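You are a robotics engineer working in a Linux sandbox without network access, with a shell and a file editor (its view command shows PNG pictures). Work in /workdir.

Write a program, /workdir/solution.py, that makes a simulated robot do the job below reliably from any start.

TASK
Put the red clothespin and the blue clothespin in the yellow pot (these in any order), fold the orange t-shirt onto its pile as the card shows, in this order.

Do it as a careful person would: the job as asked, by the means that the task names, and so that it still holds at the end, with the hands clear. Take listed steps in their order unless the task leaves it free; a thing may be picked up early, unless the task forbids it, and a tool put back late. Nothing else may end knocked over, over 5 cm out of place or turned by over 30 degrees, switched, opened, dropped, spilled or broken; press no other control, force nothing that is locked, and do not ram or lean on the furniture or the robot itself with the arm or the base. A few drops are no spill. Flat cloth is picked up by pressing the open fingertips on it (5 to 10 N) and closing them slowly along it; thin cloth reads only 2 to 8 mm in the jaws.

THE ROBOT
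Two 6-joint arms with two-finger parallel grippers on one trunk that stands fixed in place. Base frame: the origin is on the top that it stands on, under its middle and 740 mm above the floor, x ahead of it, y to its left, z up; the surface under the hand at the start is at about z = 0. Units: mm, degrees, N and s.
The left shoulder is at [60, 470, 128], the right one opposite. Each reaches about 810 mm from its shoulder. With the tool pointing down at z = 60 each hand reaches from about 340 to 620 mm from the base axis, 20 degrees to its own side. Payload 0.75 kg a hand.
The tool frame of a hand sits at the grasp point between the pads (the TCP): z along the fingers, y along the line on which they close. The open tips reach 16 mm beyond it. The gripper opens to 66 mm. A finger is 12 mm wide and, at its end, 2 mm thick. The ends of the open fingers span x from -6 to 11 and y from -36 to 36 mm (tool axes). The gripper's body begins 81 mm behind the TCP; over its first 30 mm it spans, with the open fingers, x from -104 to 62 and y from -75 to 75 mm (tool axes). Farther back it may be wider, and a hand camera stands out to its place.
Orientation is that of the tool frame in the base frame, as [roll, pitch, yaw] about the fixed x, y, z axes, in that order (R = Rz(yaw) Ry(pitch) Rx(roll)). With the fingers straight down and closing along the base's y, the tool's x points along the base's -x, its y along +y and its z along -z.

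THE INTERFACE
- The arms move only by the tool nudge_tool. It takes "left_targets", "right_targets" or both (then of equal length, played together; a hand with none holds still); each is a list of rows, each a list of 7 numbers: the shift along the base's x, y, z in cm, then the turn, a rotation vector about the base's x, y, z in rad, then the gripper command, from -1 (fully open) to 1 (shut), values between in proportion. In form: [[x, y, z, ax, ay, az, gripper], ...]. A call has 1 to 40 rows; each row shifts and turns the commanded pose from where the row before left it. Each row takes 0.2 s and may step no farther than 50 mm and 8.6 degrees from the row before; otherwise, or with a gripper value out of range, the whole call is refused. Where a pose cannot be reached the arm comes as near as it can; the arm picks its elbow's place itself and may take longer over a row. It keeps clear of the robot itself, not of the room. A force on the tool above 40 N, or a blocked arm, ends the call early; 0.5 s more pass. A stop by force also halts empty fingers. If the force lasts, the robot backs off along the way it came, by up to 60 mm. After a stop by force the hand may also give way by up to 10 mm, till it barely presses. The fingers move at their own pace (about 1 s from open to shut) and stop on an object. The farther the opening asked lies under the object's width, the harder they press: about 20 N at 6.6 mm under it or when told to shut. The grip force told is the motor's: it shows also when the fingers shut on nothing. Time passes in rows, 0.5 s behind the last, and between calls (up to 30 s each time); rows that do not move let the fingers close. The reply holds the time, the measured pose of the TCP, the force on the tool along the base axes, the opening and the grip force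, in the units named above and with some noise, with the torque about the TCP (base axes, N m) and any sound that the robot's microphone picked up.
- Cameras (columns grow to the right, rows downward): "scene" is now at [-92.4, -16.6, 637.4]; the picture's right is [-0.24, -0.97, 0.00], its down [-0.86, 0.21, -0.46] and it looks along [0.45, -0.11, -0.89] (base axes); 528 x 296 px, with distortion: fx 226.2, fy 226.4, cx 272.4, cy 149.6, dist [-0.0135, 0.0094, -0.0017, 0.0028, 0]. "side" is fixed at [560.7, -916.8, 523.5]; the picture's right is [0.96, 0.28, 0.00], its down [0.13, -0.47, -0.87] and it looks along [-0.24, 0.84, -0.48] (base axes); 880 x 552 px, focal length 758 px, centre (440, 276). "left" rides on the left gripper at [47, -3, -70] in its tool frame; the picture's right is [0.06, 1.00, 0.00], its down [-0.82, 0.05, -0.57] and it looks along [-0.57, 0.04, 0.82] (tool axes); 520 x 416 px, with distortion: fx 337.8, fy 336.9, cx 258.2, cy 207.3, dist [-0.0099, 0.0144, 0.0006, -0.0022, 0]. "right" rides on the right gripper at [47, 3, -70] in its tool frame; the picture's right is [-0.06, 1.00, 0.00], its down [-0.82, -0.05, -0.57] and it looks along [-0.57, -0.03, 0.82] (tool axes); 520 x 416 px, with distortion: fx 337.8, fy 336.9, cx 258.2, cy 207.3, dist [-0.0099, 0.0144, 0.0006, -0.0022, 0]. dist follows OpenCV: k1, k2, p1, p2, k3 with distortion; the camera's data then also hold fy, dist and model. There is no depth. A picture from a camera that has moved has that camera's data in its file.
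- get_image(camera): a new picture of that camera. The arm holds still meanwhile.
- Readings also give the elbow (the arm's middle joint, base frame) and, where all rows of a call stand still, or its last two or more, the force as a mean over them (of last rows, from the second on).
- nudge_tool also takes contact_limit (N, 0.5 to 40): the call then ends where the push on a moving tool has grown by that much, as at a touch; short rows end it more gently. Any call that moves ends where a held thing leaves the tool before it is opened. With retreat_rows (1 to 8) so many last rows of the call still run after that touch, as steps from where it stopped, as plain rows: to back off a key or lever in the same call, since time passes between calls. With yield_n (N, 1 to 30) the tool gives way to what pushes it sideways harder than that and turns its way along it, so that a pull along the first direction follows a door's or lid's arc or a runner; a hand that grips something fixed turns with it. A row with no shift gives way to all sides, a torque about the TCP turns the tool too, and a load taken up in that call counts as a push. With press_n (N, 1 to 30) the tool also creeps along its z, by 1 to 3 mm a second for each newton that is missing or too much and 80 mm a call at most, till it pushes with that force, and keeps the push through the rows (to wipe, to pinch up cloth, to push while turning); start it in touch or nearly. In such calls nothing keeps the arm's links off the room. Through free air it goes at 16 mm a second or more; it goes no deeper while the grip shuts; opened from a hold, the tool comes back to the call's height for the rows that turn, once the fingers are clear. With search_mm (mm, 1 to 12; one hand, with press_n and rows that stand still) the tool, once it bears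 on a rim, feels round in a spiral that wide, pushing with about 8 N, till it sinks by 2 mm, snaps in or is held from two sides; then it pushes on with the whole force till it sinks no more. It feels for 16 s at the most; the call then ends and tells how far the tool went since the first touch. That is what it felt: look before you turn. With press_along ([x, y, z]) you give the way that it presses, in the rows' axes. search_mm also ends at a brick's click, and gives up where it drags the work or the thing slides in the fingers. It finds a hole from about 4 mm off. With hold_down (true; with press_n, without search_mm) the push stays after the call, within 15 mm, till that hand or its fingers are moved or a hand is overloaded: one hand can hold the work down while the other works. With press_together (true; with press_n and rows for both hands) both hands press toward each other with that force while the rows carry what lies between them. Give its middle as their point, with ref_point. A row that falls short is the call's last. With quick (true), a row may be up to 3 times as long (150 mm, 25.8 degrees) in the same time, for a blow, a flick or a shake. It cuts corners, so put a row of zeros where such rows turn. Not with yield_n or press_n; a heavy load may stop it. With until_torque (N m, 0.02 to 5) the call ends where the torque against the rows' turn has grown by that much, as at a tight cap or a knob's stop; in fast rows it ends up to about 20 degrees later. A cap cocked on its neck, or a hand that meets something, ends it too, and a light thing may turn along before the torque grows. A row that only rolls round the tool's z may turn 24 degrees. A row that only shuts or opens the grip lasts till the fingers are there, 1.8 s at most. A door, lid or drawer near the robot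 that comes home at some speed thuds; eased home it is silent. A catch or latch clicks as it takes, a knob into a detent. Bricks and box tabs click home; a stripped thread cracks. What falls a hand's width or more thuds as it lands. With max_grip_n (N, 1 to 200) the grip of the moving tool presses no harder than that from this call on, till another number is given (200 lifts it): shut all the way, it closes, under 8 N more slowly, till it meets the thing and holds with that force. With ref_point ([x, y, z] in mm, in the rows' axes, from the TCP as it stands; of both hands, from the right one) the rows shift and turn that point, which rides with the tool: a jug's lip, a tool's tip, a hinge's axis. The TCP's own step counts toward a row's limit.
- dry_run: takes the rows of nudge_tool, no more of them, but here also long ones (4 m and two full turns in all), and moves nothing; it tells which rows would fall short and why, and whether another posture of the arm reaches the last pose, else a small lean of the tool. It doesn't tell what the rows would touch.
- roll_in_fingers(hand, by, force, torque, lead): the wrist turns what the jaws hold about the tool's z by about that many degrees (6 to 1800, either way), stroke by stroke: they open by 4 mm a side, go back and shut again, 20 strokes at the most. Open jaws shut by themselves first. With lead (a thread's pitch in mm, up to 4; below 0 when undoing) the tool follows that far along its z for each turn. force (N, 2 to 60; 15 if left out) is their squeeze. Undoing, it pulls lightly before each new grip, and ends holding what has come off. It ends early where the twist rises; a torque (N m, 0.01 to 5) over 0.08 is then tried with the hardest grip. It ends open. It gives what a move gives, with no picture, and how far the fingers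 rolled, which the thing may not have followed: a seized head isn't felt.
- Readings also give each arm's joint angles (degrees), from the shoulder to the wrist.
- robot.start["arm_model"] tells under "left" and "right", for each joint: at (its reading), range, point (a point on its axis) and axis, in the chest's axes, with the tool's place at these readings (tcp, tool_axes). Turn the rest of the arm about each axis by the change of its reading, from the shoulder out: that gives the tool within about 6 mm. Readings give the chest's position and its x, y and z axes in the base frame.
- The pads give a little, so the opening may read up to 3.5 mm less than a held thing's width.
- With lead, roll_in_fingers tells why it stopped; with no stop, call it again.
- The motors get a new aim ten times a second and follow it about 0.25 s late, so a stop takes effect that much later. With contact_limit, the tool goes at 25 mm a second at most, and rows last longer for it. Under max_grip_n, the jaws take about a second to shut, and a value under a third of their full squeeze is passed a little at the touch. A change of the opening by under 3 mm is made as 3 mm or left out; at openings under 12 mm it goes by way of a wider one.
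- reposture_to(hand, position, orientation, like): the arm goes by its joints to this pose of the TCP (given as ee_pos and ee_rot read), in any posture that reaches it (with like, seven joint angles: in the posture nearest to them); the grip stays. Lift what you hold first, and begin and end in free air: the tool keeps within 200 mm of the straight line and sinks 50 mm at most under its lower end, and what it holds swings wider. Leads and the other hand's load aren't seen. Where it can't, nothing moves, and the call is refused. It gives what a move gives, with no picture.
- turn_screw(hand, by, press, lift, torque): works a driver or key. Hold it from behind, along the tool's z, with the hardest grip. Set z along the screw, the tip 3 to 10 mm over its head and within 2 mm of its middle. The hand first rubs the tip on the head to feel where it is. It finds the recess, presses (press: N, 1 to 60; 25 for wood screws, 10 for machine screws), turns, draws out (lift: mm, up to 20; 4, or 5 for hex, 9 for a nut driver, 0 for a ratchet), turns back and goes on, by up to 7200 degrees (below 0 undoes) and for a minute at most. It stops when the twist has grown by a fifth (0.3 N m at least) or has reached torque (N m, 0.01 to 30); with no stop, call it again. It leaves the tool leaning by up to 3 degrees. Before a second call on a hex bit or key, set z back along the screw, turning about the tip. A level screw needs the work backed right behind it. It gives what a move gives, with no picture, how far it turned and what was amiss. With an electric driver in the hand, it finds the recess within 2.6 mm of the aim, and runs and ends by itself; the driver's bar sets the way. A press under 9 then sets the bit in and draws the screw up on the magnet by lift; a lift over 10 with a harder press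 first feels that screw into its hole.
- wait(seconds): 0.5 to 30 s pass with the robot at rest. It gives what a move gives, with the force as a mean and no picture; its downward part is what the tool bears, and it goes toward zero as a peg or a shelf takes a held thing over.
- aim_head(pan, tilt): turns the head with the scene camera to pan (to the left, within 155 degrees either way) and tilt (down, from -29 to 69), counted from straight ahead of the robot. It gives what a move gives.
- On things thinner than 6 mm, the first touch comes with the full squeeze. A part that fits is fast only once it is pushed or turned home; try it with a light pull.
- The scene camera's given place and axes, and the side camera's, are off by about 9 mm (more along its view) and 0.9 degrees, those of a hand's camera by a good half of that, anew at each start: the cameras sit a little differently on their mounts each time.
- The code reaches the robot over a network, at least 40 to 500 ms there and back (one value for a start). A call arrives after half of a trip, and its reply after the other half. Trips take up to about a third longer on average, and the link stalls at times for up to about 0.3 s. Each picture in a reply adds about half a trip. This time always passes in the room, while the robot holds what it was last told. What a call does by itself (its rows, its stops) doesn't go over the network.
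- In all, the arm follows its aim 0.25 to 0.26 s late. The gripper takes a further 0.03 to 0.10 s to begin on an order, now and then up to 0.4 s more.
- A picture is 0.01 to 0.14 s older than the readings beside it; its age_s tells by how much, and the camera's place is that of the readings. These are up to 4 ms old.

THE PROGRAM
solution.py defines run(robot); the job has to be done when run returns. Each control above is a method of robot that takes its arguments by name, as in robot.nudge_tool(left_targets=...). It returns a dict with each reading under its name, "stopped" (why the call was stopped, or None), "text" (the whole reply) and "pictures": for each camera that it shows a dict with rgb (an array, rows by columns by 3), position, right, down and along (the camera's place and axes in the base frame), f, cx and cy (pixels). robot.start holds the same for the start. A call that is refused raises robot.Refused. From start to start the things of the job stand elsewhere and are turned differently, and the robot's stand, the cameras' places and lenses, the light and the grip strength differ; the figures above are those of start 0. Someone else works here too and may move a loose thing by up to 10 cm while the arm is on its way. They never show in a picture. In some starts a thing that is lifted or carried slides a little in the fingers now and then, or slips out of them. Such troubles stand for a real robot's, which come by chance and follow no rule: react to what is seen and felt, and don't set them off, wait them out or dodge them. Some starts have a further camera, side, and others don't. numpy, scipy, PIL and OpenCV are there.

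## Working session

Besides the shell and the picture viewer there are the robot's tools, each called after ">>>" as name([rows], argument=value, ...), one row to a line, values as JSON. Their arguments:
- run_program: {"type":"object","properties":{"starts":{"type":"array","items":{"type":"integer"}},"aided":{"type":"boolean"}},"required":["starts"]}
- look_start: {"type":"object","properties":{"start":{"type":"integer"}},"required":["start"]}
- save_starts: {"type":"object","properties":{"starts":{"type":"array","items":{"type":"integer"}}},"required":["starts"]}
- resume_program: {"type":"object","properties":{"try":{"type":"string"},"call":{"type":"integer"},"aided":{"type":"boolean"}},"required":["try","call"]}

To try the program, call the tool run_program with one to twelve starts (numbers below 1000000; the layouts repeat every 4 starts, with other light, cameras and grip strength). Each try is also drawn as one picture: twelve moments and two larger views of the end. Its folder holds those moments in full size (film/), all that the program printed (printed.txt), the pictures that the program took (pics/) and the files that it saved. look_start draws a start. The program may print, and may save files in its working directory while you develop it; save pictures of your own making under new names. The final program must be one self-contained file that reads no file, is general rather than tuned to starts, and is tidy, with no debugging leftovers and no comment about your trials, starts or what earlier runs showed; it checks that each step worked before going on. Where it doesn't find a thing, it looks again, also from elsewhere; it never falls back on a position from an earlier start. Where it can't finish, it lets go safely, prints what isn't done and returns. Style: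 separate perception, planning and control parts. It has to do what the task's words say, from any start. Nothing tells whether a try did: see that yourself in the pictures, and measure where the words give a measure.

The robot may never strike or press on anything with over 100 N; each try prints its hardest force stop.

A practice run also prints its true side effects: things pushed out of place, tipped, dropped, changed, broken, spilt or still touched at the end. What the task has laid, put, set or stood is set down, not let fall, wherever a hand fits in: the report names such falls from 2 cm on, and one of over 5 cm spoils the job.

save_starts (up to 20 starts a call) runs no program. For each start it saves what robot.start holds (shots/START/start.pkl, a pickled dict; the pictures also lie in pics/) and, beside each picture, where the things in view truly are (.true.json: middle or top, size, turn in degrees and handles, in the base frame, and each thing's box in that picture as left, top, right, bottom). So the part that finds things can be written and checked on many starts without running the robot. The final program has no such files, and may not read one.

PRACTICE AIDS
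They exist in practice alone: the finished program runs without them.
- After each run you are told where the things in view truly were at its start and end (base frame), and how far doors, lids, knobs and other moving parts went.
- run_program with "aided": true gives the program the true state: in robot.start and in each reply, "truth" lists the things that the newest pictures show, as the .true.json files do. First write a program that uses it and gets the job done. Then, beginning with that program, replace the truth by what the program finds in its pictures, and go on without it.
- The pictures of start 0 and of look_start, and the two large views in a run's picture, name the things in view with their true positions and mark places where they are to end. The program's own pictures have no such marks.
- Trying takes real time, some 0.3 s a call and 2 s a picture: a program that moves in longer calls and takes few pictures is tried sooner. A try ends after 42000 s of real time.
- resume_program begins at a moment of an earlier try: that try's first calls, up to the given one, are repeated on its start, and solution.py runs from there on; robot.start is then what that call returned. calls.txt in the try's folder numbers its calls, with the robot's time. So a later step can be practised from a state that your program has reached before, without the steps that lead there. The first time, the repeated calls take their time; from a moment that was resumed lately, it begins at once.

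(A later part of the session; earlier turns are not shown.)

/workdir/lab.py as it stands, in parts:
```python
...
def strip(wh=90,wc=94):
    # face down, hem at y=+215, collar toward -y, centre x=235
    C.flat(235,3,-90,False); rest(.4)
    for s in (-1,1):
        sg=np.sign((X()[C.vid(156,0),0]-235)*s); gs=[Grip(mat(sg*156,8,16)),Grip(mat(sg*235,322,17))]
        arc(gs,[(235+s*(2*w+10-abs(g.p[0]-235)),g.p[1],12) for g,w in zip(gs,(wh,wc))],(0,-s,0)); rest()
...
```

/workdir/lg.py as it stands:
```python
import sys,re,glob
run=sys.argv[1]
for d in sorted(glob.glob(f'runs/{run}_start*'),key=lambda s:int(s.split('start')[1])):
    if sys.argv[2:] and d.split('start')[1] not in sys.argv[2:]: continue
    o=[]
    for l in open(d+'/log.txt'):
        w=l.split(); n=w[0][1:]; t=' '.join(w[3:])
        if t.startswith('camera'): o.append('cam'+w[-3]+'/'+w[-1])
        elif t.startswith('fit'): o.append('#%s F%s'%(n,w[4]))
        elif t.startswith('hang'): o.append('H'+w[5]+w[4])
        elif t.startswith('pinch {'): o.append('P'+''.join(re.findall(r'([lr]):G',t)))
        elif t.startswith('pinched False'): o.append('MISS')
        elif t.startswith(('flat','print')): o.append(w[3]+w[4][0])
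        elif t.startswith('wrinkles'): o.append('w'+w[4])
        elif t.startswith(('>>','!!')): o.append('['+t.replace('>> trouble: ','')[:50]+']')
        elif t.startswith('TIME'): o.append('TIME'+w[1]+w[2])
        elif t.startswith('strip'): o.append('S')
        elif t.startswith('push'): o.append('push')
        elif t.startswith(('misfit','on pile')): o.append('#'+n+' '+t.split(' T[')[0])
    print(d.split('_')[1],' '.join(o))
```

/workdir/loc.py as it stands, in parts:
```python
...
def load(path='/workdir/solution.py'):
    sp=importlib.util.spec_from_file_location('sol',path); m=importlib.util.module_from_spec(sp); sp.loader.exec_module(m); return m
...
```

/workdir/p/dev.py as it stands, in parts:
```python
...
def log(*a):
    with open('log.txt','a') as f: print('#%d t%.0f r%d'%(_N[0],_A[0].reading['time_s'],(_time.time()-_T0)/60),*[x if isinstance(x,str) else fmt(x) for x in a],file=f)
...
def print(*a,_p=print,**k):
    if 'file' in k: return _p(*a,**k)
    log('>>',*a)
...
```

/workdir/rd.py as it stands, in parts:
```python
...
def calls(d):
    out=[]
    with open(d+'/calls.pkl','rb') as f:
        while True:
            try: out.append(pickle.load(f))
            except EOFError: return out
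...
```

```bash
cd /workdir && ./py lg.py 030 2>&1 | cut -c1-900; echo; sed -n '/#159/,/#182/p' runs/030_start73/log.txt | cut -c1-260; grep -n "refus" -A1 -B1 runs/030_start73/calls.txt | cut -c1-600; cat runs/030_start73/printed.txt | head; ls; ls shots | head -30
```

```text
start72 cam8/0.5 #60 F-611 Hr218 Pl Hl488 Pr #87 F795 Plr #98 F581 flatT printF w13.9 #101 F999 Plr #112 F605 flatT printT #115 F986 Plr #126 F668 flatT printF w3.8 #133 F864 S Plr S Plr push Plr #195 on pile (5 15 12) box([268,131] -5 228x169) box([280,135] -4 211x174) push push [>> Done.]
start73 cam8/0.9 #59 F-468 Hr274 Pl Hl482 Pr #86 F817 Plr #97 F277 flatF #100 F765 Plr #111 F641 flatT printT #114 F985 Plr #125 F688 flatT printF w7.4 #132 F902 S Plr S Plr push Plr [nudge_tool was refused: the controller b] [!! stopped in row 9 (right hand): the held thing l] [stopped in row 9 (right hand): the held] push push #201 F-183 Pl Hl312 Pr Hr472 Pl #233 F95 Pl Hl350 Pr Hr522 Pl #265 F897 Plr #276 F480 flatF #279 F907 Plr #290 F652 flatT printT #293 F960 Plr #304 F691 flatT printT #307 F952 Plr TIMEt555r240
start74 cam8/0.4 #59 F-556 Hr312 Pl Hl464 Pr #87 F758 Pl Hl520 Pr #108 F627 Plr #124 F779 flatT printF w5.2 #131 F883 S Plr S Plr push Plr #204 on pile (26 29 16) box([314,128] -5 202x183) box([308,146] -16 210x172) [the t-shirt does not lie neatly on the p] push push #224 F72 Pl Hl284 Pr Hr482 Pl #256 F830 Pr Hr524 Pl #277 F841 Plr #288 F652 flatT printT #291 F937 Plr #302 F704 flatT printF w5.4 #309 F911 S Plr S Plr push Plr TIMEt578r240
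start75 cam5/1.1 #59 F-630 Hr400 Pl Hl472 Pr #97 F480 Pr Hr520 Pl #118 F914 Plr #129 F493 flatT printT #132 F937 Plr #143 F711 flatT printF w3.4 #150 F907 S Plr S Plr push Plr #212 on pile (10 11 16) box([313,140] -10 226x181) box([318,136] -10 214x175) [the t-shirt does not lie neatly on the p] push push #232 F155 Pl Hl280 Pr Hr520 Pl #265 F802 Pr Hr524 Pl #286 F663 Pl Hl520 Pr #306 F894 Plr #317 F659 flatT printF w16.4 #320 F1005 Plr #331 F700 flatT printT #334 F1007 Plr #345 F694 flatT printF w3.2 #352 F891 S Plr TIMEt607r241
start76 cam4/0.3 #60 F-448 Hr198 Pl Hl520 Pr #87 F899 Plr #98 F247 flatF #101 F713 Pr Hr520 Pl #122 F957 Plr #133 F499 flatF #136 F928 Plr #147 F655 flatT printT #150 F994 Plr #161 F690 flatT printF w10.3 #164 F1011 Plr #175 F651 flatT printT #178 F1005 Plr #189 F711 flatT printF w9.1 #192 F997 Plr #203 F600 flatT printT #206 F979 Plr #216 F727 flatF #219 F989 Plr #230 F765 flatF #233 F988 Plr #244 F691 flatT printF w13.1 #247 F993 Plr #258 F638 flatF #261 F975 Plr #272 F659 flatT printF w12.2 #275 F994 Plr #285 F668 flatF #288 F999 Plr TIMEt484r206
start77 cam7/0.6 #60 F-436 Hr256 Pl Hl390 Pr Hr468 Pl #100 F924 Plr #111 F-83 flatF #114 F300 Pl Hl518 Pr #137 F746 Pl Hl518 Pr #158 F945 Plr #169 F413 flatF #172 F768 Plr #183 F718 flatT printT #186 F972 Plr #197 F638 flatT printF w3.4 #204 F887 S Plr S Plr push Plr #267 on pile (14 16 7) box([247,139] -1 228x176) box([253,136] -6 211x175) push push [>> Done.]
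start78 cam8/0.4 #60 F-497 Hr318 Pl Hl520 Pr #88 F370 Pl Hl522 Pr #109 F882 Pr Hr470 Pl #129 F733 Plr #140 F416 flatF #143 F766 Plr #154 F672 flatF #157 F1008 Plr #168 F725 flatT printF w2.2 #175 F902 S Plr S Plr push Plr #242 on pile (15 15 9) box([307,137] -9 226x180) box([311,137] -15 210x174) push push push [>> Done.]
start79 cam5/1.4 #59 F-593 Hr366 Pl Hl500 Pr #86 F971 Pl Hl518 Pr #106 F563 Plr #127 F609 flatT printF w19.0 #130 F967 Plr #141 F632 flatT printT #144 F1012 Plr #155 F699 flatT printF w2.1 #162 F912 S Plr S Plr push Plr #229 on pile (15 11 17) box([317,138] -9 228x164) box([319,135] -9 207x169) [the t-shirt does not lie neatly on the p] push push #249 F141 Pl Hl284 Pr Hr504 Pl #280 F876 Pr MISS [the fingers found no cloth] #304 F620 Pr MISS [the fingers found no cloth] #328 F575 Pr MISS [the fingers found no cloth] #352 F528 Pr TIMEt542r240
start80 cam7/0.4 [the blue clothespin does not lie in the] [the blue clothespin is not in sight] [the blue clothespin is not in sight] [the blue clothespin is not in sight] #107 F-603 Hr192 Pl Hl442 Pr #134 F-401 Pl Hl406 Pr Hr508 Pl #166 F820 Plr #177 F514 flatT printT #180 F885 Plr #191 F590 flatT printT #194 F967 Plr #205 F750 flatT printF w3.8 #212 F894 S Plr S Plr push Plr #274 on pile (4 14 7) box([273,126] 2 217x178) box([280,132] -5 210x175) push push [>> Not done: the blue clothespin is not in the pot]
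start81 cam8/0.5 #60 F-439 Hr248 Pl Hl492 Pr #87 F750 Plr #98 F628 flatT printT #101 F965 Plr #112 F455 flatF #115 F950 Plr #126 F656 flatT printT #129 F1003 Plr #140 F669 flatT printF w3.9 #147 F887 S Plr S Plr push Plr #209 on pile (11 13 6) box([263,144] -4 208x170) box([256,135] -5 210x173) push push [>> Done.]
start82 cam8/0.7 #60 F-341 Hr332 Pl Hl522 Pr #88 F67 Pl Hl524 Pr #109 F860 Plr #122 F584 flatT printT #125 F946 Plr #141 F566 flatF #144 F781 Plr #155 F611 flatF #158 F983 Plr #169 F709 flatT printF w5.0 #176 F909 S Plr S Plr push Plr #243 on pile (30 24 16) box([303,142] -14 237x199) box([308,142] -14 211x174) [the t-shirt does not lie neatly on the p] push push #263 F24 Pl Hl274 Pr Hr450 Pl #302 F753 Pr Hr520 Pl #323 F763 Plr #336 F605 flatT printT #339 F991 Plr #350 F706 flatT printF w5.9 #357 F926 S Plr S Plr TIMEt623r240
start83 cam6/1.0 #60 F-601 Hr436 Pl Hl514 Pr #87 F861 Plr #103 F315 flatF #106 F768 Plr #117 F612 flatT printT #120 F937 Plr #131 F559 flatF #134 F906 Plr #145 F664 flatT printT #148 F985 Plr #159 F698 flatT printF w2.9 #166 F893 S Plr S Plr push Plr #228 on pile (12 12 10) box([309,138] -7 233x174) box([312,135] -10 213x175) push push [>> Done.]

#159 t258 r108 packet (4 3 7) (225 219 220) T[[221,-141],[239,-150],[286,-188],[213,-158],[235,-234]] open 0.25 top 52
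#162 t258 r108 pile box([323,416] -16 206x170) ([318,414,-17] [308,412,-20])
#168 t278 r109 push left [349,501] -107 [275,219] -96
#169 t278 r109 pile box([252,132] -5 206x170) ([249,132,-7] [238,134,-6])
#171 t278 r109 track [255,190] -93.7 neck [229,-228] T[[221,-141],[239,-150],[286,-188],[213,-158],[235,-234]] open 0.25 top 52
#171 t278 r109 pinch {l:G([302,-47] y-3 g54) r:G([178,-45] y-3 g54)}
#175 t288 r114 pinched True l [302,-50,16] e[0,0,0] L26 g5.6 | r [177,-44,13] e[0,0,0] L27 g6.4
#177 t288 r125 >> trouble: nudge_tool was refused: the controller b
#177 t288 r125 RECOVER l [302,-50,16] e[0,0,0] L26 g5.6 | r [177,-44,13] e[0,0,0] L27 g6.4
#178 t299 r128   !! stopped in row 9 (right hand): the held thing left the tool; the commanded pose is now the measured one [] l [67,239,309] e[-235,289,293] L12 g5.2 | r [139,-17,307] e[-38,27,295] L36 g0.0
#178 t299 r128 >> trouble: stopped in row 9 (right hand): the held 
#178 t299 r128 let go l [67,239,309] e[0,0,0] L12 g5.2 | r [139,-17,307] e[0,0,0] L36 g0.0
#181 t309 r135 let go l [218,-58,40] e[-2,2,0] L1 g5.2
#184 t314 r137 pile box([252,132] -5 206x170) ([249,132,-7] [238,134,-6])
#191 t332 r146 push right [243,43] 84 [253,171] 78
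#192 t332 r146 pile box([271,258] -11 206x170) ([278,262,-19] [268,262,-19])
#198 t347 r158 push left [253,171] 78 [285,330] 72
#199 t347 r158 pile box([312,415] -17 206x170) ([332,411,-33] [323,408,-33])
#201 t347 r158 fit -183 o[70,586] up-92 s1.001 mask53460 T[[130,317],[227,339],[243,338],[64,343],[285,388]] open 0.31 top 67
#202 t352 r161 pinch {l:G([180,256] y-60 g66)}
#205 t358 r166 pinched True l [178,255,6] e[0,0,0] L0 g2.4
#208 t363 r169 hang 312 l [370,-71,520] e[0,-6,-20] L83 g2.4 T[[317,-107],[362,-160],[454,-92],[298,-88],[370,-6]] open 0.14 top 534
#209 t367 r171 let go l [166,192,42] e[1,2,-3] L0 g2.4
#212 t371 r172 pinch {r:G([345,-48] y41 g50)}
#216 t380 r175 pinched True r [342,-42,3] e[0,0,0] L0 g3.2
#219 t384 r176 hang 472 r [378,64,521] e[8,-1,-19] L83 g3.2 T[[439,-6],[359,37],[472,57],[321,73],[460,56]] open 0.14 top 541
#221 t387 r177 pinch {l:G([305,46] y-28 g50)}
#225 t396 r182 pinched True l [304,44,7] e[0,0,0] L0 g3.6 | r [172,-193,232] e[7,-3,-5] L1 g3.2
#228 t400 r184 span (438) 428 T[[544,-73],[575,-208],[608,3],[560,212],[625,157]] open 0.26 top 326
#230 t405 r186 let go l [136,211,11] e[1,1,-5] L1 g3.2 | r [140,-211,10] e[5,-2,-6] L0 g2.8
#233 t410 r186 fit 95 o[50,-186] up64 s0.989 mask63392 T[[310,-33],[162,-187],[320,-2],[140,203],[226,167]] open 0.43 top 35
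#233 t410 r186 pinch {l:G([317,0] y-92 g50)}
#237 t418 r188 pinched True l [314,-4,7] e[0,0,0] L0 g2.8
#240 t422 r189 hang 350 l [378,-66,520] e[8,-1,-20] L83 g2.8 T[[382,-66],[456,-48],[368,-70],[362,-54],[358,-19]] open 0.11 top 538
#241 t427 r191 let go l [167,193,42] e[2,3,-3] L0 g2.8
#244 t431 r194 pinch {r:G([341,15] y51 g50)}
#248 t439 r197 pinched True r [335,21,5] e[0,0,0] L0 g2.4
#251 t443 r199 hang 522 r [378,67,522] e[8,2,-18] L83 g2.4 T[[397,83],[298,146],[454,74],[384,70],[460,80]] open 0.17 top 540
#253 t446 r200 pinch {l:G([274,44] y-22 g50)}
#257 t454 r203 pinched True l [273,40,5] e[0,0,0] L0 g2.8 | r [173,-193,283] e[8,-3,-4] L1 g2.4
#260 t459 r206 span (454) 460 T[[616,80],[548,219],[574,93],[578,-217],[616,-138]] open 0.28 top 327
#262 t464 r208 let go l [138,229,11] e[3,3,-5] L1 g2.8 | r [141,-233,14] e[6,-7,-2] L0 g2.4
#265 t468 r209 fit 897 o[34,146] up-44 s1.006 mask111996 T[[238,65],[121,231],[432,84],[100,-228],[318,-147]] open 0.74 top 27
#265 t468 r209 pinch {l:G([134,221] y-44 g44) r:G([413,28] y78 g44)}
#269 t477 r214 pinched True l [134,218,4] e[0,0,0] L0 g4.8 | r [409,36,2] e[0,0,0] L11 g2.4
#276 t488 r219 fit 480 o[192,198] up-83 s0.980 mask105492 T[[319,214],[94,186],[115,-172],[461,-97],[227,-201]] open 0.82 top 34
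#276 t488 r219 flat False ([-98,1] [-162,353]) 1.0 1.0 1.0 1.0
#276 t488 r219 let go l [97,186,11] e[-1,4,-5] L1 g4.4 | r [74,-164,17] e[6,-4,1] L0 g2.4
#279 t498 r224 fit 907 o[194,200] up-84 s0.981 mask129032 T[[319,214],[74,193],[120,-157],[460,-97],[225,-200]] open 0.86 top 27
#279 t498 r224 pinch {l:G([331,204] y-84 g44) r:G([406,-123] y75 g44)}
#283 t506 r226 pinched True l [332,202,3] e[0,0,0] L0 g2.4 | r [405,-121,1] e[0,0,0] L0 g2.8
#290 t517 r229 fit 652 o[223,192] up-89 s1.011 mask115540 T[[100,185],[359,194],[464,-141],[107,-168],[218,-225]] open 0.89 top 33
#290 t517 r229 flat True ([-123,7] [-151,346]) 1.0 1.0 1.0 1.0
#290 t517 r229 print True
#290 t517 r229 let go l [98,185,10] e[0,3,-6] L1 g2.4 | r [71,-157,14] e[3,-2,-2] L0 g2.8
#293 t522 r230 fit 960 o[224,190] up-89 s1.004 mask135036 T[[104,184],[359,194],[464,-141],[109,-168],[219,-225]] open 0.90 top 33
#293 t522 r230 pinch {l:G([370,179] y-89 g44) r:G([409,-161] y70 g44)}
#297 t534 r232 pinched True l [370,176,3] e[0,0,0] L0 g2.4 | r [407,-156,1] e[0,0,0] L0 g4.4
#304 t545 r238 fit 691 o[227,194] up-89 s1.001 mask114844 T[[367,193],[98,197],[97,-174],[466,-129],[223,-222]] open 0.90 top 31
#304 t545 r238 flat True ([-128,6] [-159,355]) 1.0 1.0 1.0 1.0
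#304 t545 r238 print True
#304 t545 r238 let go l [99,187,12] e[1,5,-4] L1 g2.4 | r [71,-163,16] e[3,-1,0] L0 g2.8
#307 t550 r239 fit 952 o[226,195] up-90 s1.010 mask136672 T[[367,193],[95,194],[109,-169],[466,-129],[223,-222]] open 0.92 top 28
#307 t550 r239 pinch {l:G([376,179] y-90 g44) r:G([410,-158] y70 g44)}
#309 t555 r240 TIME
__pycache__
cal.py
dv.py
ed.py
exp
fits.py
l2.sh
lab.py
lg.py
loc
loc.py
mk.sh
mkp.sh
mont.py
old
onp.py
p
pics
pin.py
py
rd.py
runs
sds.py
sdz.py
seq.py
sheet.py
shots
shw.py
sim
solution.py
src
start0
ten.py
tmp
0
1
10
11
12
13
14
15
16
17
18
19
2
3
4
5
6
7
8
9
```

View /workdir/runs/030_start76/film.png

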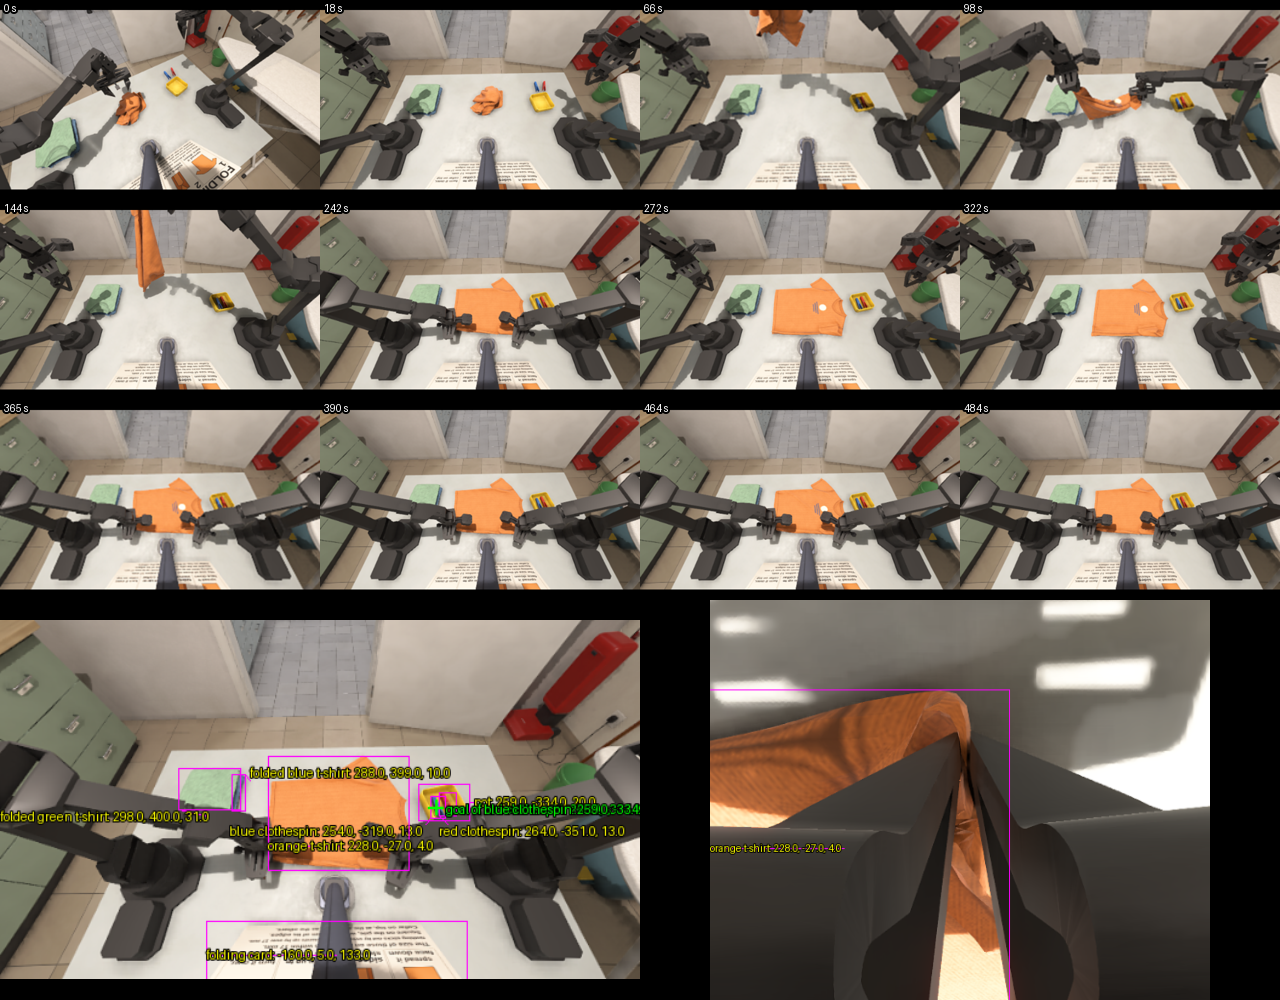

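```bash
cd /workdir && sed -n '/#147/,$p' runs/030_start76/log.txt | grep -v "let go\|print" | cut -c1-170 | head -40; grep camera runs/030_start7[26]/log.txt;  grep -n "^17[5-8]" runs/030_start73/calls.txt | cut -c1-400; sed -n '/#280/,$p' runs/030_start79/log.txt | cut -c1-200; sed -n '1,/#83/p' runs/030_start80/log.txt | cut -c1-200
```

```text
#147 t218 r96 fit 655 o[215,198] up-89 s1.023 mask115640 T[[368,196],[97,197],[111,-175],[454,-122],[216,-228]] open 0.89 top 28
#147 t218 r96 flat True ([-112,12] [-144,353]) 1.0 1.0 1.0 1.0
#150 t222 r97 fit 994 o[213,197] up-89 s1.025 mask138596 T[[368,196],[78,196],[115,-170],[454,-122],[216,-228]] open 0.91 top 30
#150 t222 r97 pinch {l:G([360,179] y-89 g44) r:G([404,-159] y70 g44)}
#154 t233 r101 pinched True l [361,177,2] e[0,0,0] L0 g3.6 | r [403,-156,2] e[0,0,0] L0 g2.3
#161 t242 r106 fit 690 o[217,200] up-88 s1.023 mask120004 T[[98,200],[370,207],[470,-125],[111,-156],[229,-223]] open 0.90 top 31
#161 t242 r106 flat True ([-114,12] [-152,351]) 1.0 1.0 1.0 1.0
#161 t242 r106 wrinkles 10.3
#164 t247 r107 fit 1011 o[218,202] up-88 s1.026 mask141664 T[[75,197],[370,207],[470,-125],[113,-153],[230,-224]] open 0.93 top 32
#164 t247 r107 pinch {l:G([362,189] y-88 g44) r:G([412,-154] y71 g44)}
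#168 t254 r109 pinched True l [362,189,2] e[0,0,0] L0 g4.0 | r [410,-150,2] e[0,0,0] L0 g2.6
#175 t263 r114 fit 651 o[214,205] up-87 s1.027 mask120892 T[[366,211],[95,194],[115,-174],[463,-109],[230,-222]] open 0.91 top 27
#175 t263 r114 flat True ([-112,17] [-153,357]) 1.0 1.0 1.0 1.0
#178 t272 r119 fit 1005 o[213,203] up-87 s1.025 mask139564 T[[366,211],[89,191],[117,-173],[463,-109],[230,-222]] open 0.94 top 27
#178 t272 r119 pinch {l:G([356,194] y-87 g44) r:G([416,-147] y72 g44)}
#182 t283 r123 pinched True l [356,193,2] e[0,0,0] L0 g5.0 | r [414,-141,2] e[0,0,0] L0 g2.3
#189 t292 r129 fit 711 o[210,203] up-86 s1.021 mask119304 T[[94,201],[360,213],[470,-114],[111,-158],[238,-219]] open 0.90 top 30
#189 t292 r129 flat True ([-109,10] [-155,356]) 1.0 1.0 1.0 1.0
#189 t292 r129 wrinkles 9.1
#192 t297 r131 fit 997 o[212,204] up-87 s1.019 mask140720 T[[71,195],[360,212],[470,-114],[112,-154],[238,-219]] open 0.94 top 32
#192 t297 r131 pinch {l:G([354,194] y-87 g44) r:G([414,-144] y72 g44)}
#196 t304 r133 pinched True l [354,192,2] e[0,0,0] L0 g2.6 | r [414,-140,2] e[0,0,0] L0 g3.0
#203 t313 r138 fit 600 o[215,198] up-89 s1.023 mask115848 T[[368,199],[96,198],[110,-172],[449,-123],[212,-227]] open 0.90 top 31
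#203 t313 r138 flat True ([-113,14] [-141,355]) 1.0 1.0 1.0 1.0
#206 t322 r142 fit 979 o[213,198] up-89 s1.025 mask139372 T[[368,199],[81,195],[114,-166],[449,-123],[212,-227]] open 0.93 top 30
#206 t322 r142 pinch {l:G([356,183] y-89 g44) r:G([401,-160] y70 g44)}
#209 t332 r145 pinched True l [355,181,2] e[0,0,0] L0 g5.3 | r [401,-160,2] e[0,0,0] L0 g2.3
#216 t341 r150 fit 727 o[202,202] up-84 s1.020 mask118400 T[[97,202],[355,215],[467,-111],[100,-154],[234,-216]] open 0.89 top 33
#216 t341 r150 flat False ([-101,8] [-161,349]) 1.0 1.0 0.9 1.0
#219 t345 r152 fit 989 o[209,206] up-86 s1.018 mask139548 T[[78,198],[355,215],[467,-111],[103,-151],[235,-216]] open 0.94 top 34
#219 t345 r152 pinch {l:G([346,200] y-86 g44) r:G([413,-140] y73 g44)}
#223 t356 r157 pinched True l [346,197,2] e[0,0,0] L0 g5.9 | r [412,-136,2] e[0,0,0] L0 g3.3
#230 t365 r162 fit 765 o[204,201] up-84 s1.007 mask118672 T[[356,222],[96,199],[112,-175],[462,-95],[234,-216]] open 0.90 top 34
#230 t365 r162 flat False ([-104,7] [-166,351]) 1.0 1.0 1.0 1.0
#233 t370 r164 fit 988 o[203,207] up-85 s1.024 mask138876 T[[356,222],[83,192],[118,-170],[462,-95],[234,-216]] open 0.93 top 27
#233 t370 r164 pinch {l:G([349,204] y-85 g44) r:G([417,-135] y74 g44)}
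#237 t381 r168 pinched True l [349,203,2] e[0,0,0] L0 g3.6 | r [416,-130,2] e[0,0,0] L0 g2.3
#244 t390 r173 fit 691 o[206,199] up-86 s1.021 mask119736 T[[95,196],[355,211],[470,-115],[118,-158],[237,-221]] open 0.90 top 32
#244 t390 r173 flat True ([-105,7] [-156,351]) 1.0 1.0 1.0 1.0
#244 t390 r173 wrinkles 13.1
runs/030_start72/log.txt:#17 t18 r0 camera [-2,2,6] 8 res 0.5
runs/030_start76/log.txt:#17 t18 r0 camera [0,3,1] 4 res 0.3
175:175 288.3 s nudge_tool
176:176 288.6 s get_image
177:177 289.1 s get_image
178:178 299.1 s nudge_tool
#280 t416 r189 fit 876 o[66,-165] up63 s1.024 mask91572 T[[185,-219],[269,-85],[201,243],[430,18],[253,211]] open 0.63 top 32
#280 t416 r189 pinch {r:G([394,71] y120 g44)}
#300 t450 r205 pinched False r [382,70,2] e[0,0,0] L14 g0.0
#301 t450 r205 >> trouble: the fingers found no cloth
#301 t450 r205 RECOVER r [382,70,2] e[0,0,0] L14 g0.0
#301 t450 r205 let go r [382,70,2] e[0,0,0] L14 g0.0
#304 t455 r206 fit 620 o[85,-147] up64 s0.992 mask88408 T[[232,-211],[305,-68],[200,252],[429,30],[256,225]] open 0.60 top 31
#304 t455 r206 pinch {r:G([397,89] y121 g44)}
#324 t488 r222 pinched False r [389,91,2] e[0,0,0] L21 g0.0
#325 t488 r222 >> trouble: the fingers found no cloth
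#325 t488 r222 RECOVER r [389,91,2] e[0,0,0] L21 g0.0
#325 t488 r222 let go r [389,91,2] e[0,0,0] L21 g0.0
#328 t493 r224 fit 575 o[118,-146] up69 s0.987 mask87712 T[[282,-196],[337,-44],[195,260],[444,59],[253,238]] open 0.59 top 30
#328 t493 r224 pinch {r:G([409,112] y125 g44)}
#348 t529 r236 pinched False r [403,112,2] e[0,0,0] L27 g0.0
#349 t529 r236 >> trouble: the fingers found no cloth
#349 t529 r236 RECOVER r [403,112,2] e[0,0,0] L27 g0.0
#349 t529 r236 let go r [403,112,2] e[0,0,0] L27 g0.0
#352 t534 r238 fit 528 o[310,-91] up141 s0.985 mask87012 T[[289,-193],[342,-40],[194,261],[441,62],[253,242]] open 0.59 top 30
#352 t534 r238 pinch {r:G([408,118] y126 g44)}
#356 t542 r240 TIME
#17 t18 r0 camera [0,2,7] 7 res 0.4
#26 t27 r1 pin blue box([393,-341] 179 81x22) box([387,-337] 3 74x17) r [385,-338,1] e[-2,-1,-1] L0 g14.4
#29 t30 r1 way [-6,-14] box([264,-333] 8 85x110) [261,-322,65] ([259,-334,20] [265,-321,73])
#38 t39 r1 in pot blue False ([259,-334,20] [255,-319,13])
#38 t39 r1 >> trouble: the blue clothespin does not lie in the 
#38 t39 r1 RECOVER 
#38 t39 r1 let go 
#44 t46 r2 in pot blue False ([259,-334,20] [255,-319,13])
#53 t54 r2 >> trouble: the blue clothespin is not in sight
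#53 t54 r2 RECOVER 
#53 t54 r2 let go 
#59 t60 r3 in pot blue False ([259,-334,20] [255,-319,13])
#68 t68 r3 >> trouble: the blue clothespin is not in sight
#68 t68 r3 RECOVER 
#68 t68 r3 let go 
#74 t75 r3 in pot blue False ([259,-334,20] [255,-319,13])
#83 t83 r4 >> trouble: the blue clothespin is not in sight
```

```bash
cd /workdir && cat > tmp/r4.py <<'E'
import glob,re,pickle,numpy as np
for d in sorted(glob.glob('runs/029_start*')+glob.glob('runs/030_start*'),key=lambda s:(int(s.split('start')[1])%4,int(s.split('start')[1]))):
    s=int(d.split('start')[1]); last=None;o=[]
    for l in open(d+'/log.txt'):
        t=' '.join(l.split()[3:])
        if t.startswith('flat'): last=t.split()[2]+t.split()[3]
        if t.startswith('strip'):
            a=eval(t.split()[1])
            if not o or o[-1].startswith('P'): o.append(last+' N'+str(a[0]).replace(' ',''))
            else: o.append('N'+str(a[0]).replace(' ','')+' F'+str(a[1]).replace(' ',''))
        if t.startswith('packet'): o.append('P'+t.split(' T[')[0][7:].split(')')[0]+')')
        if t.startswith('on pile'): o.append('P'+t[8:].split(')')[0]+')\n     ')
    if o: print(s%4,s,' '.join(o).strip())
mx=[]
for d in glob.glob('runs/029_start*')+glob.glob('runs/030_start*'):
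    f=open(d+'/calls.pkl','rb'); t0=0
    while 1:
        try: n,t,name,kw,r,aim=pickle.load(f)
        except EOFError: break
        mx.append((round(t-t0),d[5:],n,name,len(kw.get('left_targets',kw.get('right_targets',[]))))); t0=t
print(sorted(mx)[::-1][:14])
E
./py tmp/r4.py
```

```text
0 60 ([-135,14][-162,359]) N[-7,-5,-3,-1,-1] N[-8,-6,-4,-2,-2] F[4,1,0,-1,-1] P(2 1 1) P(12 18 7)
0 64 ([-135,11][-163,351]) N[-6,-9,-3,0,0] N[-7,-8,-2,1,-1] F[2,1,-1,2,-2] P(10 0 4) P(11 15 11)
0 68 ([-137,13][-176,353]) N[-1,-2,-2,3,2] N[0,-2,1,4,2] F[9,9,8,4,0] P(7 4 -2) P(13 18 7)
0 72 ([-137,9][-159,358]) N[-2,-2,-3,-1,-3] N[-4,-2,-2,0,-3] F[6,6,3,1,1] P(1 11 5) P(5 15 12)
0 80 ([-126,3][-169,346]) N[3,3,1,4,5] N[4,2,0,6,4] F[6,6,7,3,-1] P(3 11 -4) P(4 14 7)
1 69 ([-129,8][-159,349]) N[-7,-6,-4,-2,-2] N[-7,-4,-5,-1,-2] F[3,5,4,0,-2] P(1 1 3) P(9 13 8)
1 73 ([-127,12][-154,356]) N[-1,-9,-10,-4,-4] N[-5,-10,-9,-3,-5] F[4,5,5,3,2] P(4 3 7)
1 77 ([-150,12][-156,351]) N[-8,-6,-4,-3,0] N[-9,-6,-3,-2,-1] F[6,9,6,6,2] P(4 4 1) P(14 16 7)
1 81 ([-122,12][-151,347]) N[-5,-7,-6,0,-1] N[-5,-7,-4,0,-2] F[3,1,1,1,-3] P(1 5 2) P(11 13 6)
2 62 ([-123,12][-178,355]) N[-4,-5,-2,2,4] N[-6,-5,-1,3,4] F[4,3,4,1,0] P(10 3 -0) P(16 23 12)
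2 66 ([-133,20][-189,353]) N[3,3,8,8,9] N[3,3,6,8,8] F[9,10,10,8,8] P(4 5 -3) P(13 15 12)
2 70 ([-130,20][-170,358]) N[1,-1,0,5,3] N[0,-2,1,4,4] F[11,13,11,7,2] P(1 7 1) P(21 24 13)
2 74 ([-120,6][-201,350]) N[-2,4,8,12,11] N[-3,6,7,12,11] F[9,10,11,11,10] P(5 12 20) P(26 29 16)
      ([-139,14][-178,350]) N[5,7,5,8,6] N[6,6,6,8,7] F[6,6,8,8,3] P(2 5 -1)
2 78 ([-140,9][-180,352]) N[7,4,6,8,6] N[5,5,5,8,7] F[9,12,13,11,10] P(4 6 13) P(15 15 9)
2 82 ([-129,16][-176,350]) N[0,-1,4,7,8] N[-1,0,5,9,7] F[15,16,17,15,11] P(6 6 14) P(30 24 16)
      ([-137,18][-167,355]) N[0,0,2,6,3] N[-1,-1,3,6,1] F[14,12,13,12,8]
3 63 ([-130,15][-159,348]) N[-10,-8,-8,-6,-6] N[-10,-8,-8,-6,-8] F[6,3,2,0,-3] P(7 2 9) P(20 16 10)
3 75 ([-131,4][-165,347]) N[-3,-4,-2,1,0] N[-4,-2,0,2,0] F[5,10,10,8,3] P(2 12 4) P(10 11 16)
      ([-136,9][-171,352]) N[-8,-7,-3,0,1]
3 79 ([-135,7][-168,354]) N[-2,-6,-1,3,2] N[-3,-5,0,3,2] F[2,4,4,5,2] P(3 0 1) P(15 11 17)
3 83 ([-137,11][-171,349]) N[-6,-5,-2,0,1] N[-10,-4,-1,2,-1] F[6,10,11,8,4] P(2 6 9) P(12 12 10)
[(753, '030_start73', 178, 'nudge_tool', 14), (396, '030_start74', 228, 'nudge_tool', 1), (392, '030_start81', 193, 'nudge_tool', 30), (389, '029_start68', 180, 'nudge_tool', 31), (378, '030_start74', 185, 'nudge_tool', 1), (371, '030_start78', 226, 'nudge_tool', 30), (354, '030_start79', 253, 'nudge_tool', 1), (354, '029_start66', 189, 'nudge_tool', 30), (349, '030_start82', 227, 'nudge_tool', 30), (348, '029_start63', 227, 'nudge_tool', 29), (346, '029_start60', 212, 'nudge_tool', 30), (342, '029_start64', 178, 'nudge_tool', 30), (336, '030_start77', 77, 'nudge_tool', 4), (335, '030_start78', 223, 'nudge_tool', 1)]
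```

```bash
cd /workdir && cat > tmp/r5.py <<'E'
import cv2,numpy as np,sys
ims=[]
for s in sys.argv[2:]:
    i=cv2.imread(f'runs/{sys.argv[1]}_start{s}/film.png'); ims.append(i[:600])
cv2.imwrite('tmp/a.png',np.vstack(ims))
E
./py tmp/r5.py 030 74 82; for s in 74 82 78; do echo == $s; grep -E "draw|on pile|pile |push|pinch" runs/030_start$s/log.txt | awk -F'[# ]' '$2>158 && $2<250' | cut -c1-170 | sed -n '/pile box/,/on pile/p' | head -24; grep -A2 "on pile" runs/030_start$s/log.txt | head -0;  awk '/on pile/{f=1} f&&/ pile box/{print; exit}' runs/030_start$s/log.txt | cut -c1-170; done
```

```text
== 74
#161 t242 r106 pile box([373,420] -6 210x172) ([369,414,-8] [359,417,-11])
#168 t263 r108 push left [384,509] -97 [338,229] -110
#169 t263 r108 pile box([306,146] -16 210x172) ([302,143,-18] [292,144,-18])
#171 t263 r108 pinch {l:G([321,-24] y6 g54) r:G([198,-45] y6 g54)}
#185 t294 r132 pinched True l [323,-27,7] e[1,1,-3] L27 g4.8 | r [201,-58,2] e[0,0,0] L26 g8.2
#192 t304 r140 draw left [-8,2,9] goal [339,201,118] at [332,202,109]
#192 t304 r140 draw right [-12,3,14] goal [304,82,118] at [304,76,104]
#195 t306 r142 draw left [-2,1,2] goal [391,186,82] at [375,190,80]
#195 t306 r142 draw right [3,-1,3] goal [356,67,82] at [347,64,79]
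#198 t308 r143 draw left [-1,0,1] goal [420,177,78] at [402,181,77]
#198 t308 r143 draw right [6,-2,0] goal [385,58,78] at [376,56,78]
#201 t310 r145 draw left [-2,1,0] goal [420,177,68] at [404,180,72]
#201 t310 r145 draw right [3,-1,0] goal [385,58,68] at [379,57,71]
#204 t316 r147 on pile (26 29 16) box([314,128] -5 202x183) box([308,146] -16 210x172) T[[208,119],[224,191],[258,213],[255,147],[214,110]] open 0.24 top 89
#208 t320 r147 pile box([308,146] -16 210x172) ([302,143,-18] [292,144,-18])
#214 t335 r151 push right [282,59] 74 [314,161] 76
#215 t335 r151 pile box([335,255] -11 210x172) ([329,252,-13] [318,255,-13])
#221 t349 r155 push left [317,167] 78 [351,330] 81
#222 t349 r155 pile box([369,438] -8 210x172) ([363,433,-10] [352,438,-11])
#225 t354 r155 pinch {l:G([372,404] y-11 g66)}
#228 t363 r163 pinched True l [372,406,49] e[0,0,0] L0 g5.4
#235 t376 r169 pinch {r:G([336,-48] y22 g50)}
#239 t384 r172 pinched True r [336,-45,5] e[0,0,0] L0 g3.3
#244 t390 r175 pinch {l:G([336,31] y-32 g50)}
#208 t320 r147 pile box([308,146] -16 210x172) ([302,143,-18] [292,144,-18])
== 82
#206 t328 r137 pile box([375,425] -7 211x174) ([369,414,-8] [359,417,-11])
#212 t347 r138 push left [386,515] -97 [337,222] -108
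#213 t347 r138 pile box([307,143] -14 211x174) ([302,138,-16] [291,140,-17])
#215 t347 r138 pinch {l:G([316,-33] y0 g54) r:G([192,-41] y0 g54)}
#224 t367 r145 pinched True l [318,-44,5] e[0,0,0] L26 g4.4 | r [192,-48,4] e[0,0,0] L27 g4.8
#231 t376 r154 draw left [-9,2,9] goal [338,199,118] at [330,199,109]
#231 t376 r154 draw right [-4,1,15] goal [306,79,118] at [303,79,103]
#234 t379 r157 draw left [-5,1,2] goal [401,182,82] at [387,183,80]
#234 t379 r157 draw right [10,-3,0] goal [369,62,82] at [361,62,82]
#237 t381 r159 draw left [0,0,1] goal [430,174,78] at [410,177,77]
#237 t381 r159 draw right [4,-1,0] goal [398,54,78] at [401,53,81]
#240 t382 r161 draw left [-2,0,0] goal [430,174,68] at [412,176,72]
#240 t382 r161 draw right [3,-1,0] goal [398,54,68] at [401,53,71]
#243 t388 r162 on pile (30 24 16) box([303,142] -14 237x199) box([308,142] -14 211x174) T[[208,81],[242,230],[261,218],[225,149],[194,166]] open 0.30 top 78
#247 t392 r163 pile box([308,142] -14 211x174) ([301,139,-16] [291,140,-17])
#247 t392 r163 pile box([308,142] -14 211x174) ([301,139,-16] [291,140,-17])
== 78
#205 t349 r145 pile box([376,423] -6 210x174) ([369,414,-8] [359,417,-11])
#211 t370 r146 push left [387,514] -97 [339,217] -108
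#212 t370 r146 pile box([309,138] -15 210x174) ([302,133,-16] [292,134,-16])
#214 t370 r146 pinch {l:G([327,-45] y0 g54) r:G([203,-49] y0 g54)}
#223 t394 r158 pinched True l [327,-57,6] e[0,0,0] L26 g6.6 | r [202,-57,5] e[0,0,0] L26 g7.8
#230 t404 r168 draw left [-8,2,11] goal [340,194,118] at [332,194,107]
#230 t404 r168 draw right [-6,2,14] goal [308,74,118] at [304,74,104]
#233 t407 r170 draw left [-4,1,0] goal [397,178,82] at [381,178,83]
#233 t407 r170 draw right [7,-2,0] goal [365,58,82] at [353,60,82]
#236 t409 r172 draw left [-1,0,0] goal [426,170,78] at [406,171,78]
#236 t409 r172 draw right [4,-1,0] goal [394,51,78] at [387,51,78]
#239 t412 r174 draw left [-3,1,0] goal [426,170,68] at [408,170,71]
#239 t412 r174 draw right [2,-1,0] goal [394,51,68] at [389,52,71]
#242 t418 r175 on pile (15 15 9) box([307,137] -9 226x180) box([311,137] -15 210x174) T[[200,110],[233,211],[260,203],[244,129],[200,153]] open 0.27 top 78
#244 t418 r175 pile box([311,137] -15 210x174) ([302,133,-16] [292,134,-16])
#249 t433 r176 push right [287,50] 75 [322,176] 77
#244 t418 r175 pile box([311,137] -15 210x174) ([302,133,-16] [292,134,-16])
```

View /workdir/tmp/a.png

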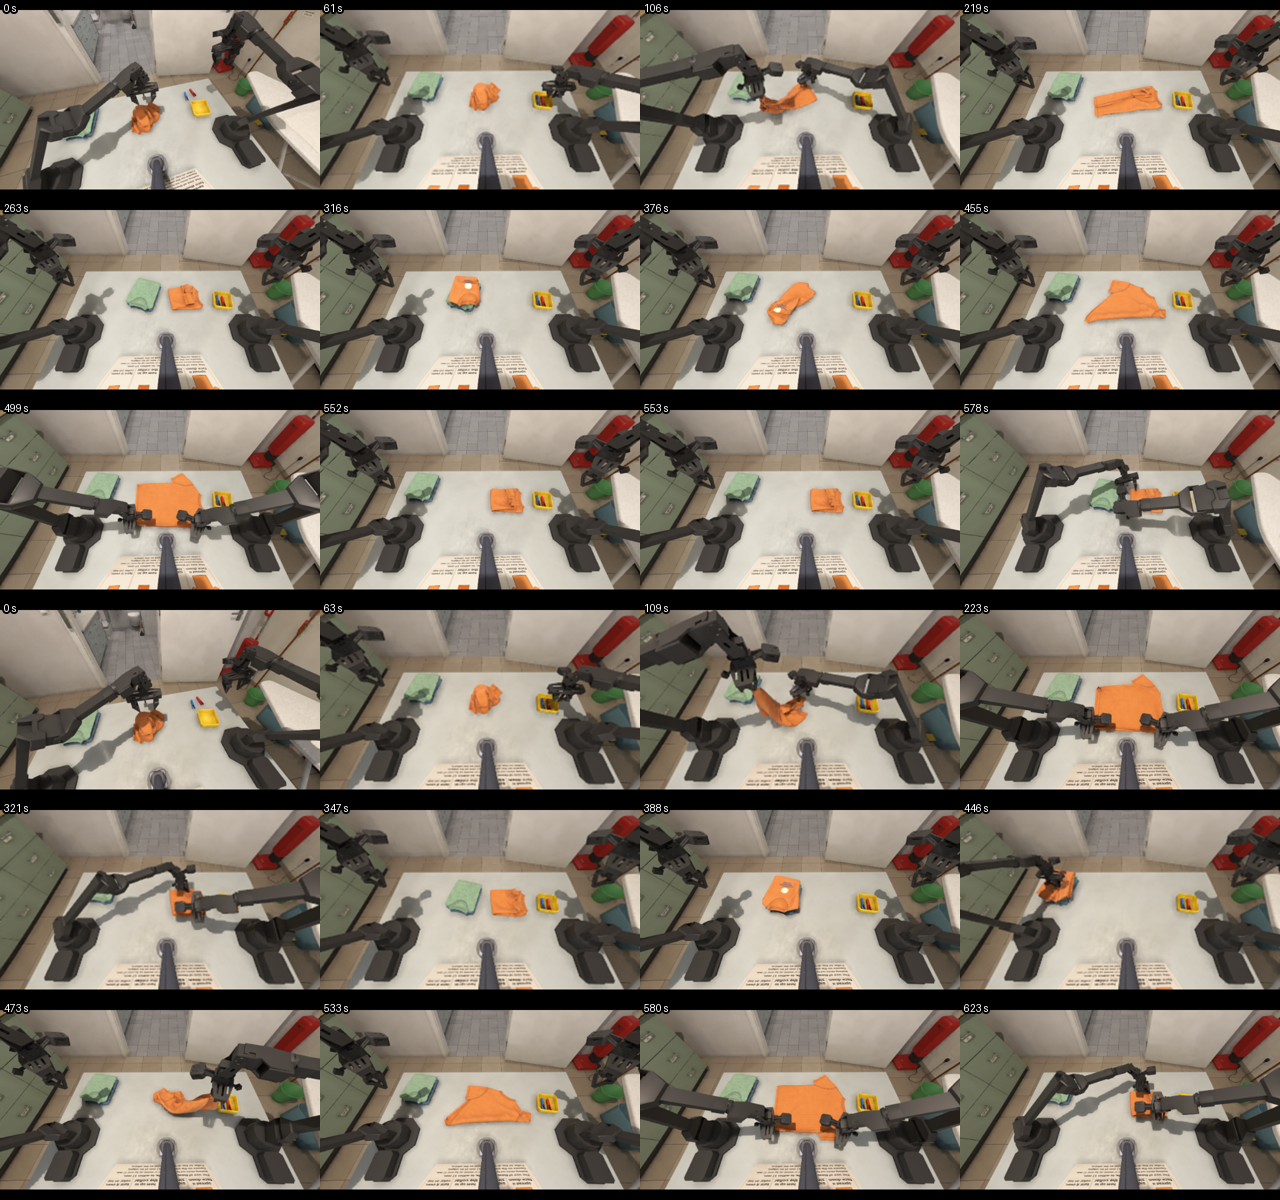

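```bash
cd /workdir
./py - <<'E'
import pickle,json
f=open('runs/030_start80/calls.pkl','rb')
for i in range(29): n,t,name,kw,r,aim=pickle.load(f)
for t in r['truth']:
    if 'pin' in t['name']: print(t)
import glob
s=pickle.load(open('shots/0/start.pkl','rb'))
print(json.dumps(s['arm_model'],default=str)[:2500])
E
grep -h camera runs/029_start*/log.txt runs/030_start*/log.txt | cut -d' ' -f4- | tr '\n' ';'; cat py; ls shots/0 shots/0/pics pics | head -20; cat exp/push.py | head -30
```

```text
{'name': 'red clothespin', 'centre': [393.0, -392.0, 9.0], 'size': [18.0, 78.0, 17.0], 'yaw': 75.0, 'tilt': 0, 'foot_top_z': [0.0, 17.0]}
{'name': 'blue clothespin', 'centre': [265.0, -321.0, 73.0], 'size': [18.0, 78.0, 17.0], 'yaw': 98.0, 'tilt': 1, 'foot_top_z': [65.0, 82.0]}
{"left": {"at": [65.26, 48.17, 0.01, 22.03, 0.05, 111.3, 64.66], "range": [[-175.0, 175.0], [-104.0, 70.0], [0.0, 0.0], [2.0, 178.0], [-175.0, 175.0], [-105.0, 126.0], [-175.0, 175.0]], "point": [[60.0, 470.0, -48.0], [60.0, 470.0, 0.0], [60.0, 470.0, 0.0], [170.2, 230.9, 155.7], [248.9, 60.0, 223.5], [288.3, -25.5, 257.4], [287.0, -23.0, 152.7]], "axis": [[0.0, 0.0, -1.0], [0.9082, 0.4185, 0.0], [0.0, 0.0, 0.0], [0.9082, 0.4185, 0.0], [-0.3937, 0.8545, -0.3388], [0.9084, 0.4182, -0.0009], [0.0117, -0.0234, 0.9997]], "slides": [false, false, false, false, false, false, false], "tcp": [286.0, -20.8, 57.7], "tool_axes": [[-0.9999, 0.0099, 0.0112], [0.0102, 0.9997, 0.0233], [-0.0109, 0.0234, -0.9997]]}, "right": {"at": [28.59, -16.97, 0.0, 102.92, 0.06, 95.03, 28.49], "range": [[-175.0, 175.0], [-104.0, 70.0], [0.0, 0.0], [2.0, 178.0], [-175.0, 175.0], [-105.0, 126.0], [-175.0, 175.0]], "point": [[60.0, -470.0, -48.0], [60.0, -470.0, 0.0], [60.0, -470.0, 0.0], [33.1, -484.6, 304.4], [208.3, -389.2, 318.5], [295.9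, -341.4, 325.5], [294.3, -342.2, 220.8]], "axis": [[0.0, 0.0, 1.0], [-0.4786, 0.878, 0.0], [0.0, 0.0, 0.0], [-0.4786, 0.878, 0.0], [0.8759, 0.4774, 0.0705], [-0.4786, 0.878, 0.001], [-0.0156, -0.0074, -0.9999]], "slides": [false, false, false, false, false, false, false], "tcp": [292.9, -342.9, 125.8], "tool_axes": [[-0.9999, -0.001, 0.0148], [-0.0011, 1.0, -0.0074], [-0.0148, -0.0074, -0.9999]]}}
camera [-4,-3,17] 6 res 0.9;camera [0,-5,2] 7 res 0.8;camera [-1,-2,-8] 7 res 0.3;camera [-2,4,8] 4 res 0.7;camera [9,2,4] 7 res 0.4;camera [-2,-4,7] 7 res 0.7;camera [-5,4,8] 6 res 0.5;camera [-3,1,6] 4 res 0.8;camera [6,-8,0] 6 res 0.6;camera [-3,-8,-1] 7 res 0.7;camera [1,2,-3] 7 res 0.2;camera [-6,0,9] 6 res 1.0;camera [-2,2,6] 8 res 0.5;camera [-12,-6,14] 8 res 0.9;camera [-5,4,-1] 8 res 0.4;camera [-8,0,4] 5 res 1.1;camera [0,3,1] 4 res 0.3;camera [-4,0,2] 7 res 0.6;camera [1,11,-6] 8 res 0.4;camera [-6,4,14] 5 res 1.4;camera [0,2,7] 7 res 0.4;camera [-1,-1,2] 8 res 0.5;camera [12,5,-17] 8 res 0.7;camera [0,-4,1] 6 res 1.0;#!/bin/bash
PYTHONPATH=/workdir:$PYTHONPATH exec python3 "$@"
pics:

shots/0:
pics
start.pkl

shots/0/pics:
000_left.json
000_left.png
000_left.true.json
000_right.json
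000_right.png
000_right.true.json
000_scene.json
000_scene.png
000_scene.true.json
000_side.json
000_side.png
000_side.true.json

class Ghost(Arms):
    def __init__(s): s.axes=np.eye(3); s.aim={h:parked(h) for h in HANDS}; s.trail=[]; s.reading=_A[0].reading
    def at(s,h): return s.aim[h].at
    def turn(s,h): return s.aim[h].turn
    def gap(s,h): return 6. if s.aim[h].gap==0 else s.aim[h].gap
    def picture(s,c): return None
    def play(s,poses,options):
        for p in poses:
            if 'press_n' in options: p={h:q._replace(at=point(q.at[:2],8)) for h,q in p.items()}
            s.aim={**s.aim,**p}; s.trail.append(s.aim)
def dry(arms,name,g):
    T=[g.trail[int(i)] for i in np.linspace(0,len(g.trail)-1,min(40,len(g.trail)))]; tg={}
    for h in HANDS:
        tr=[arms.aim[h]]+[p[h] for p in T]
        tg[h+'_targets']=[[*((n.at-o.at-TIP*(n.turn-o.turn)[:,2])/10).tolist(),*twist_between(o.turn,n.turn).tolist(),float(np.clip(1-2*n.gap/OPENING,-1,1))] for o,n in zip(tr,tr[1:])]
    try: t=arms.robot.dry_run(**tg)['text']
    except Exception as e: t=str(e)
    log('DRY',name,t.replace('\n',' | ')[:900])
    import re
    for k in sorted(set(map(int,re.findall(r'row (\d+)',t))))[:4]: log('   row',k,[T[k-1][h].at for h in HANDS])
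def rehearse(job):
    for x,y,a in ((254,197,-88),(275,215,-86),(240,200,-93)):
        fr=Frame(np.array([x,y],float),compass(a),1.024); g=Ghost()
        body=drawn(fr.place(np.array([(-62,0),(60,0),(92,420),(-92,420)])))
        gr,f=hem_fold(body,fr); g.pinch(gr); g.move(fold_ways(g.held(),f),speed=140); g.let_go(HANDS,16.,point(18*fr.up,14)); dry(job.arms,'hem %d'%x,g)
        body=drawn(fr.place(np.array([(-85,225),(85,225),(89,420),(-89,420)]))); g=Ghost(); gr=packet_grasps(body,fr)
        home=job.find('p',Scene.pile)[1]; dock=pile_track(home,dock_for(gr,home))[-1]
        g.pinch(gr); g.move(packet_ways(gr,fr,dock),speed=150); [g.move({h:[q._replace(at=q.at+point(22*dock.axis,8))] for h,q in p.items()}) for p in drawing_pairs(dock,212)]; g.let_go(HANDS,22.,point(30*dock.axis,8)); dry(job.arms,'lay %d '%x+fmt(dock),g)
    p=home
```

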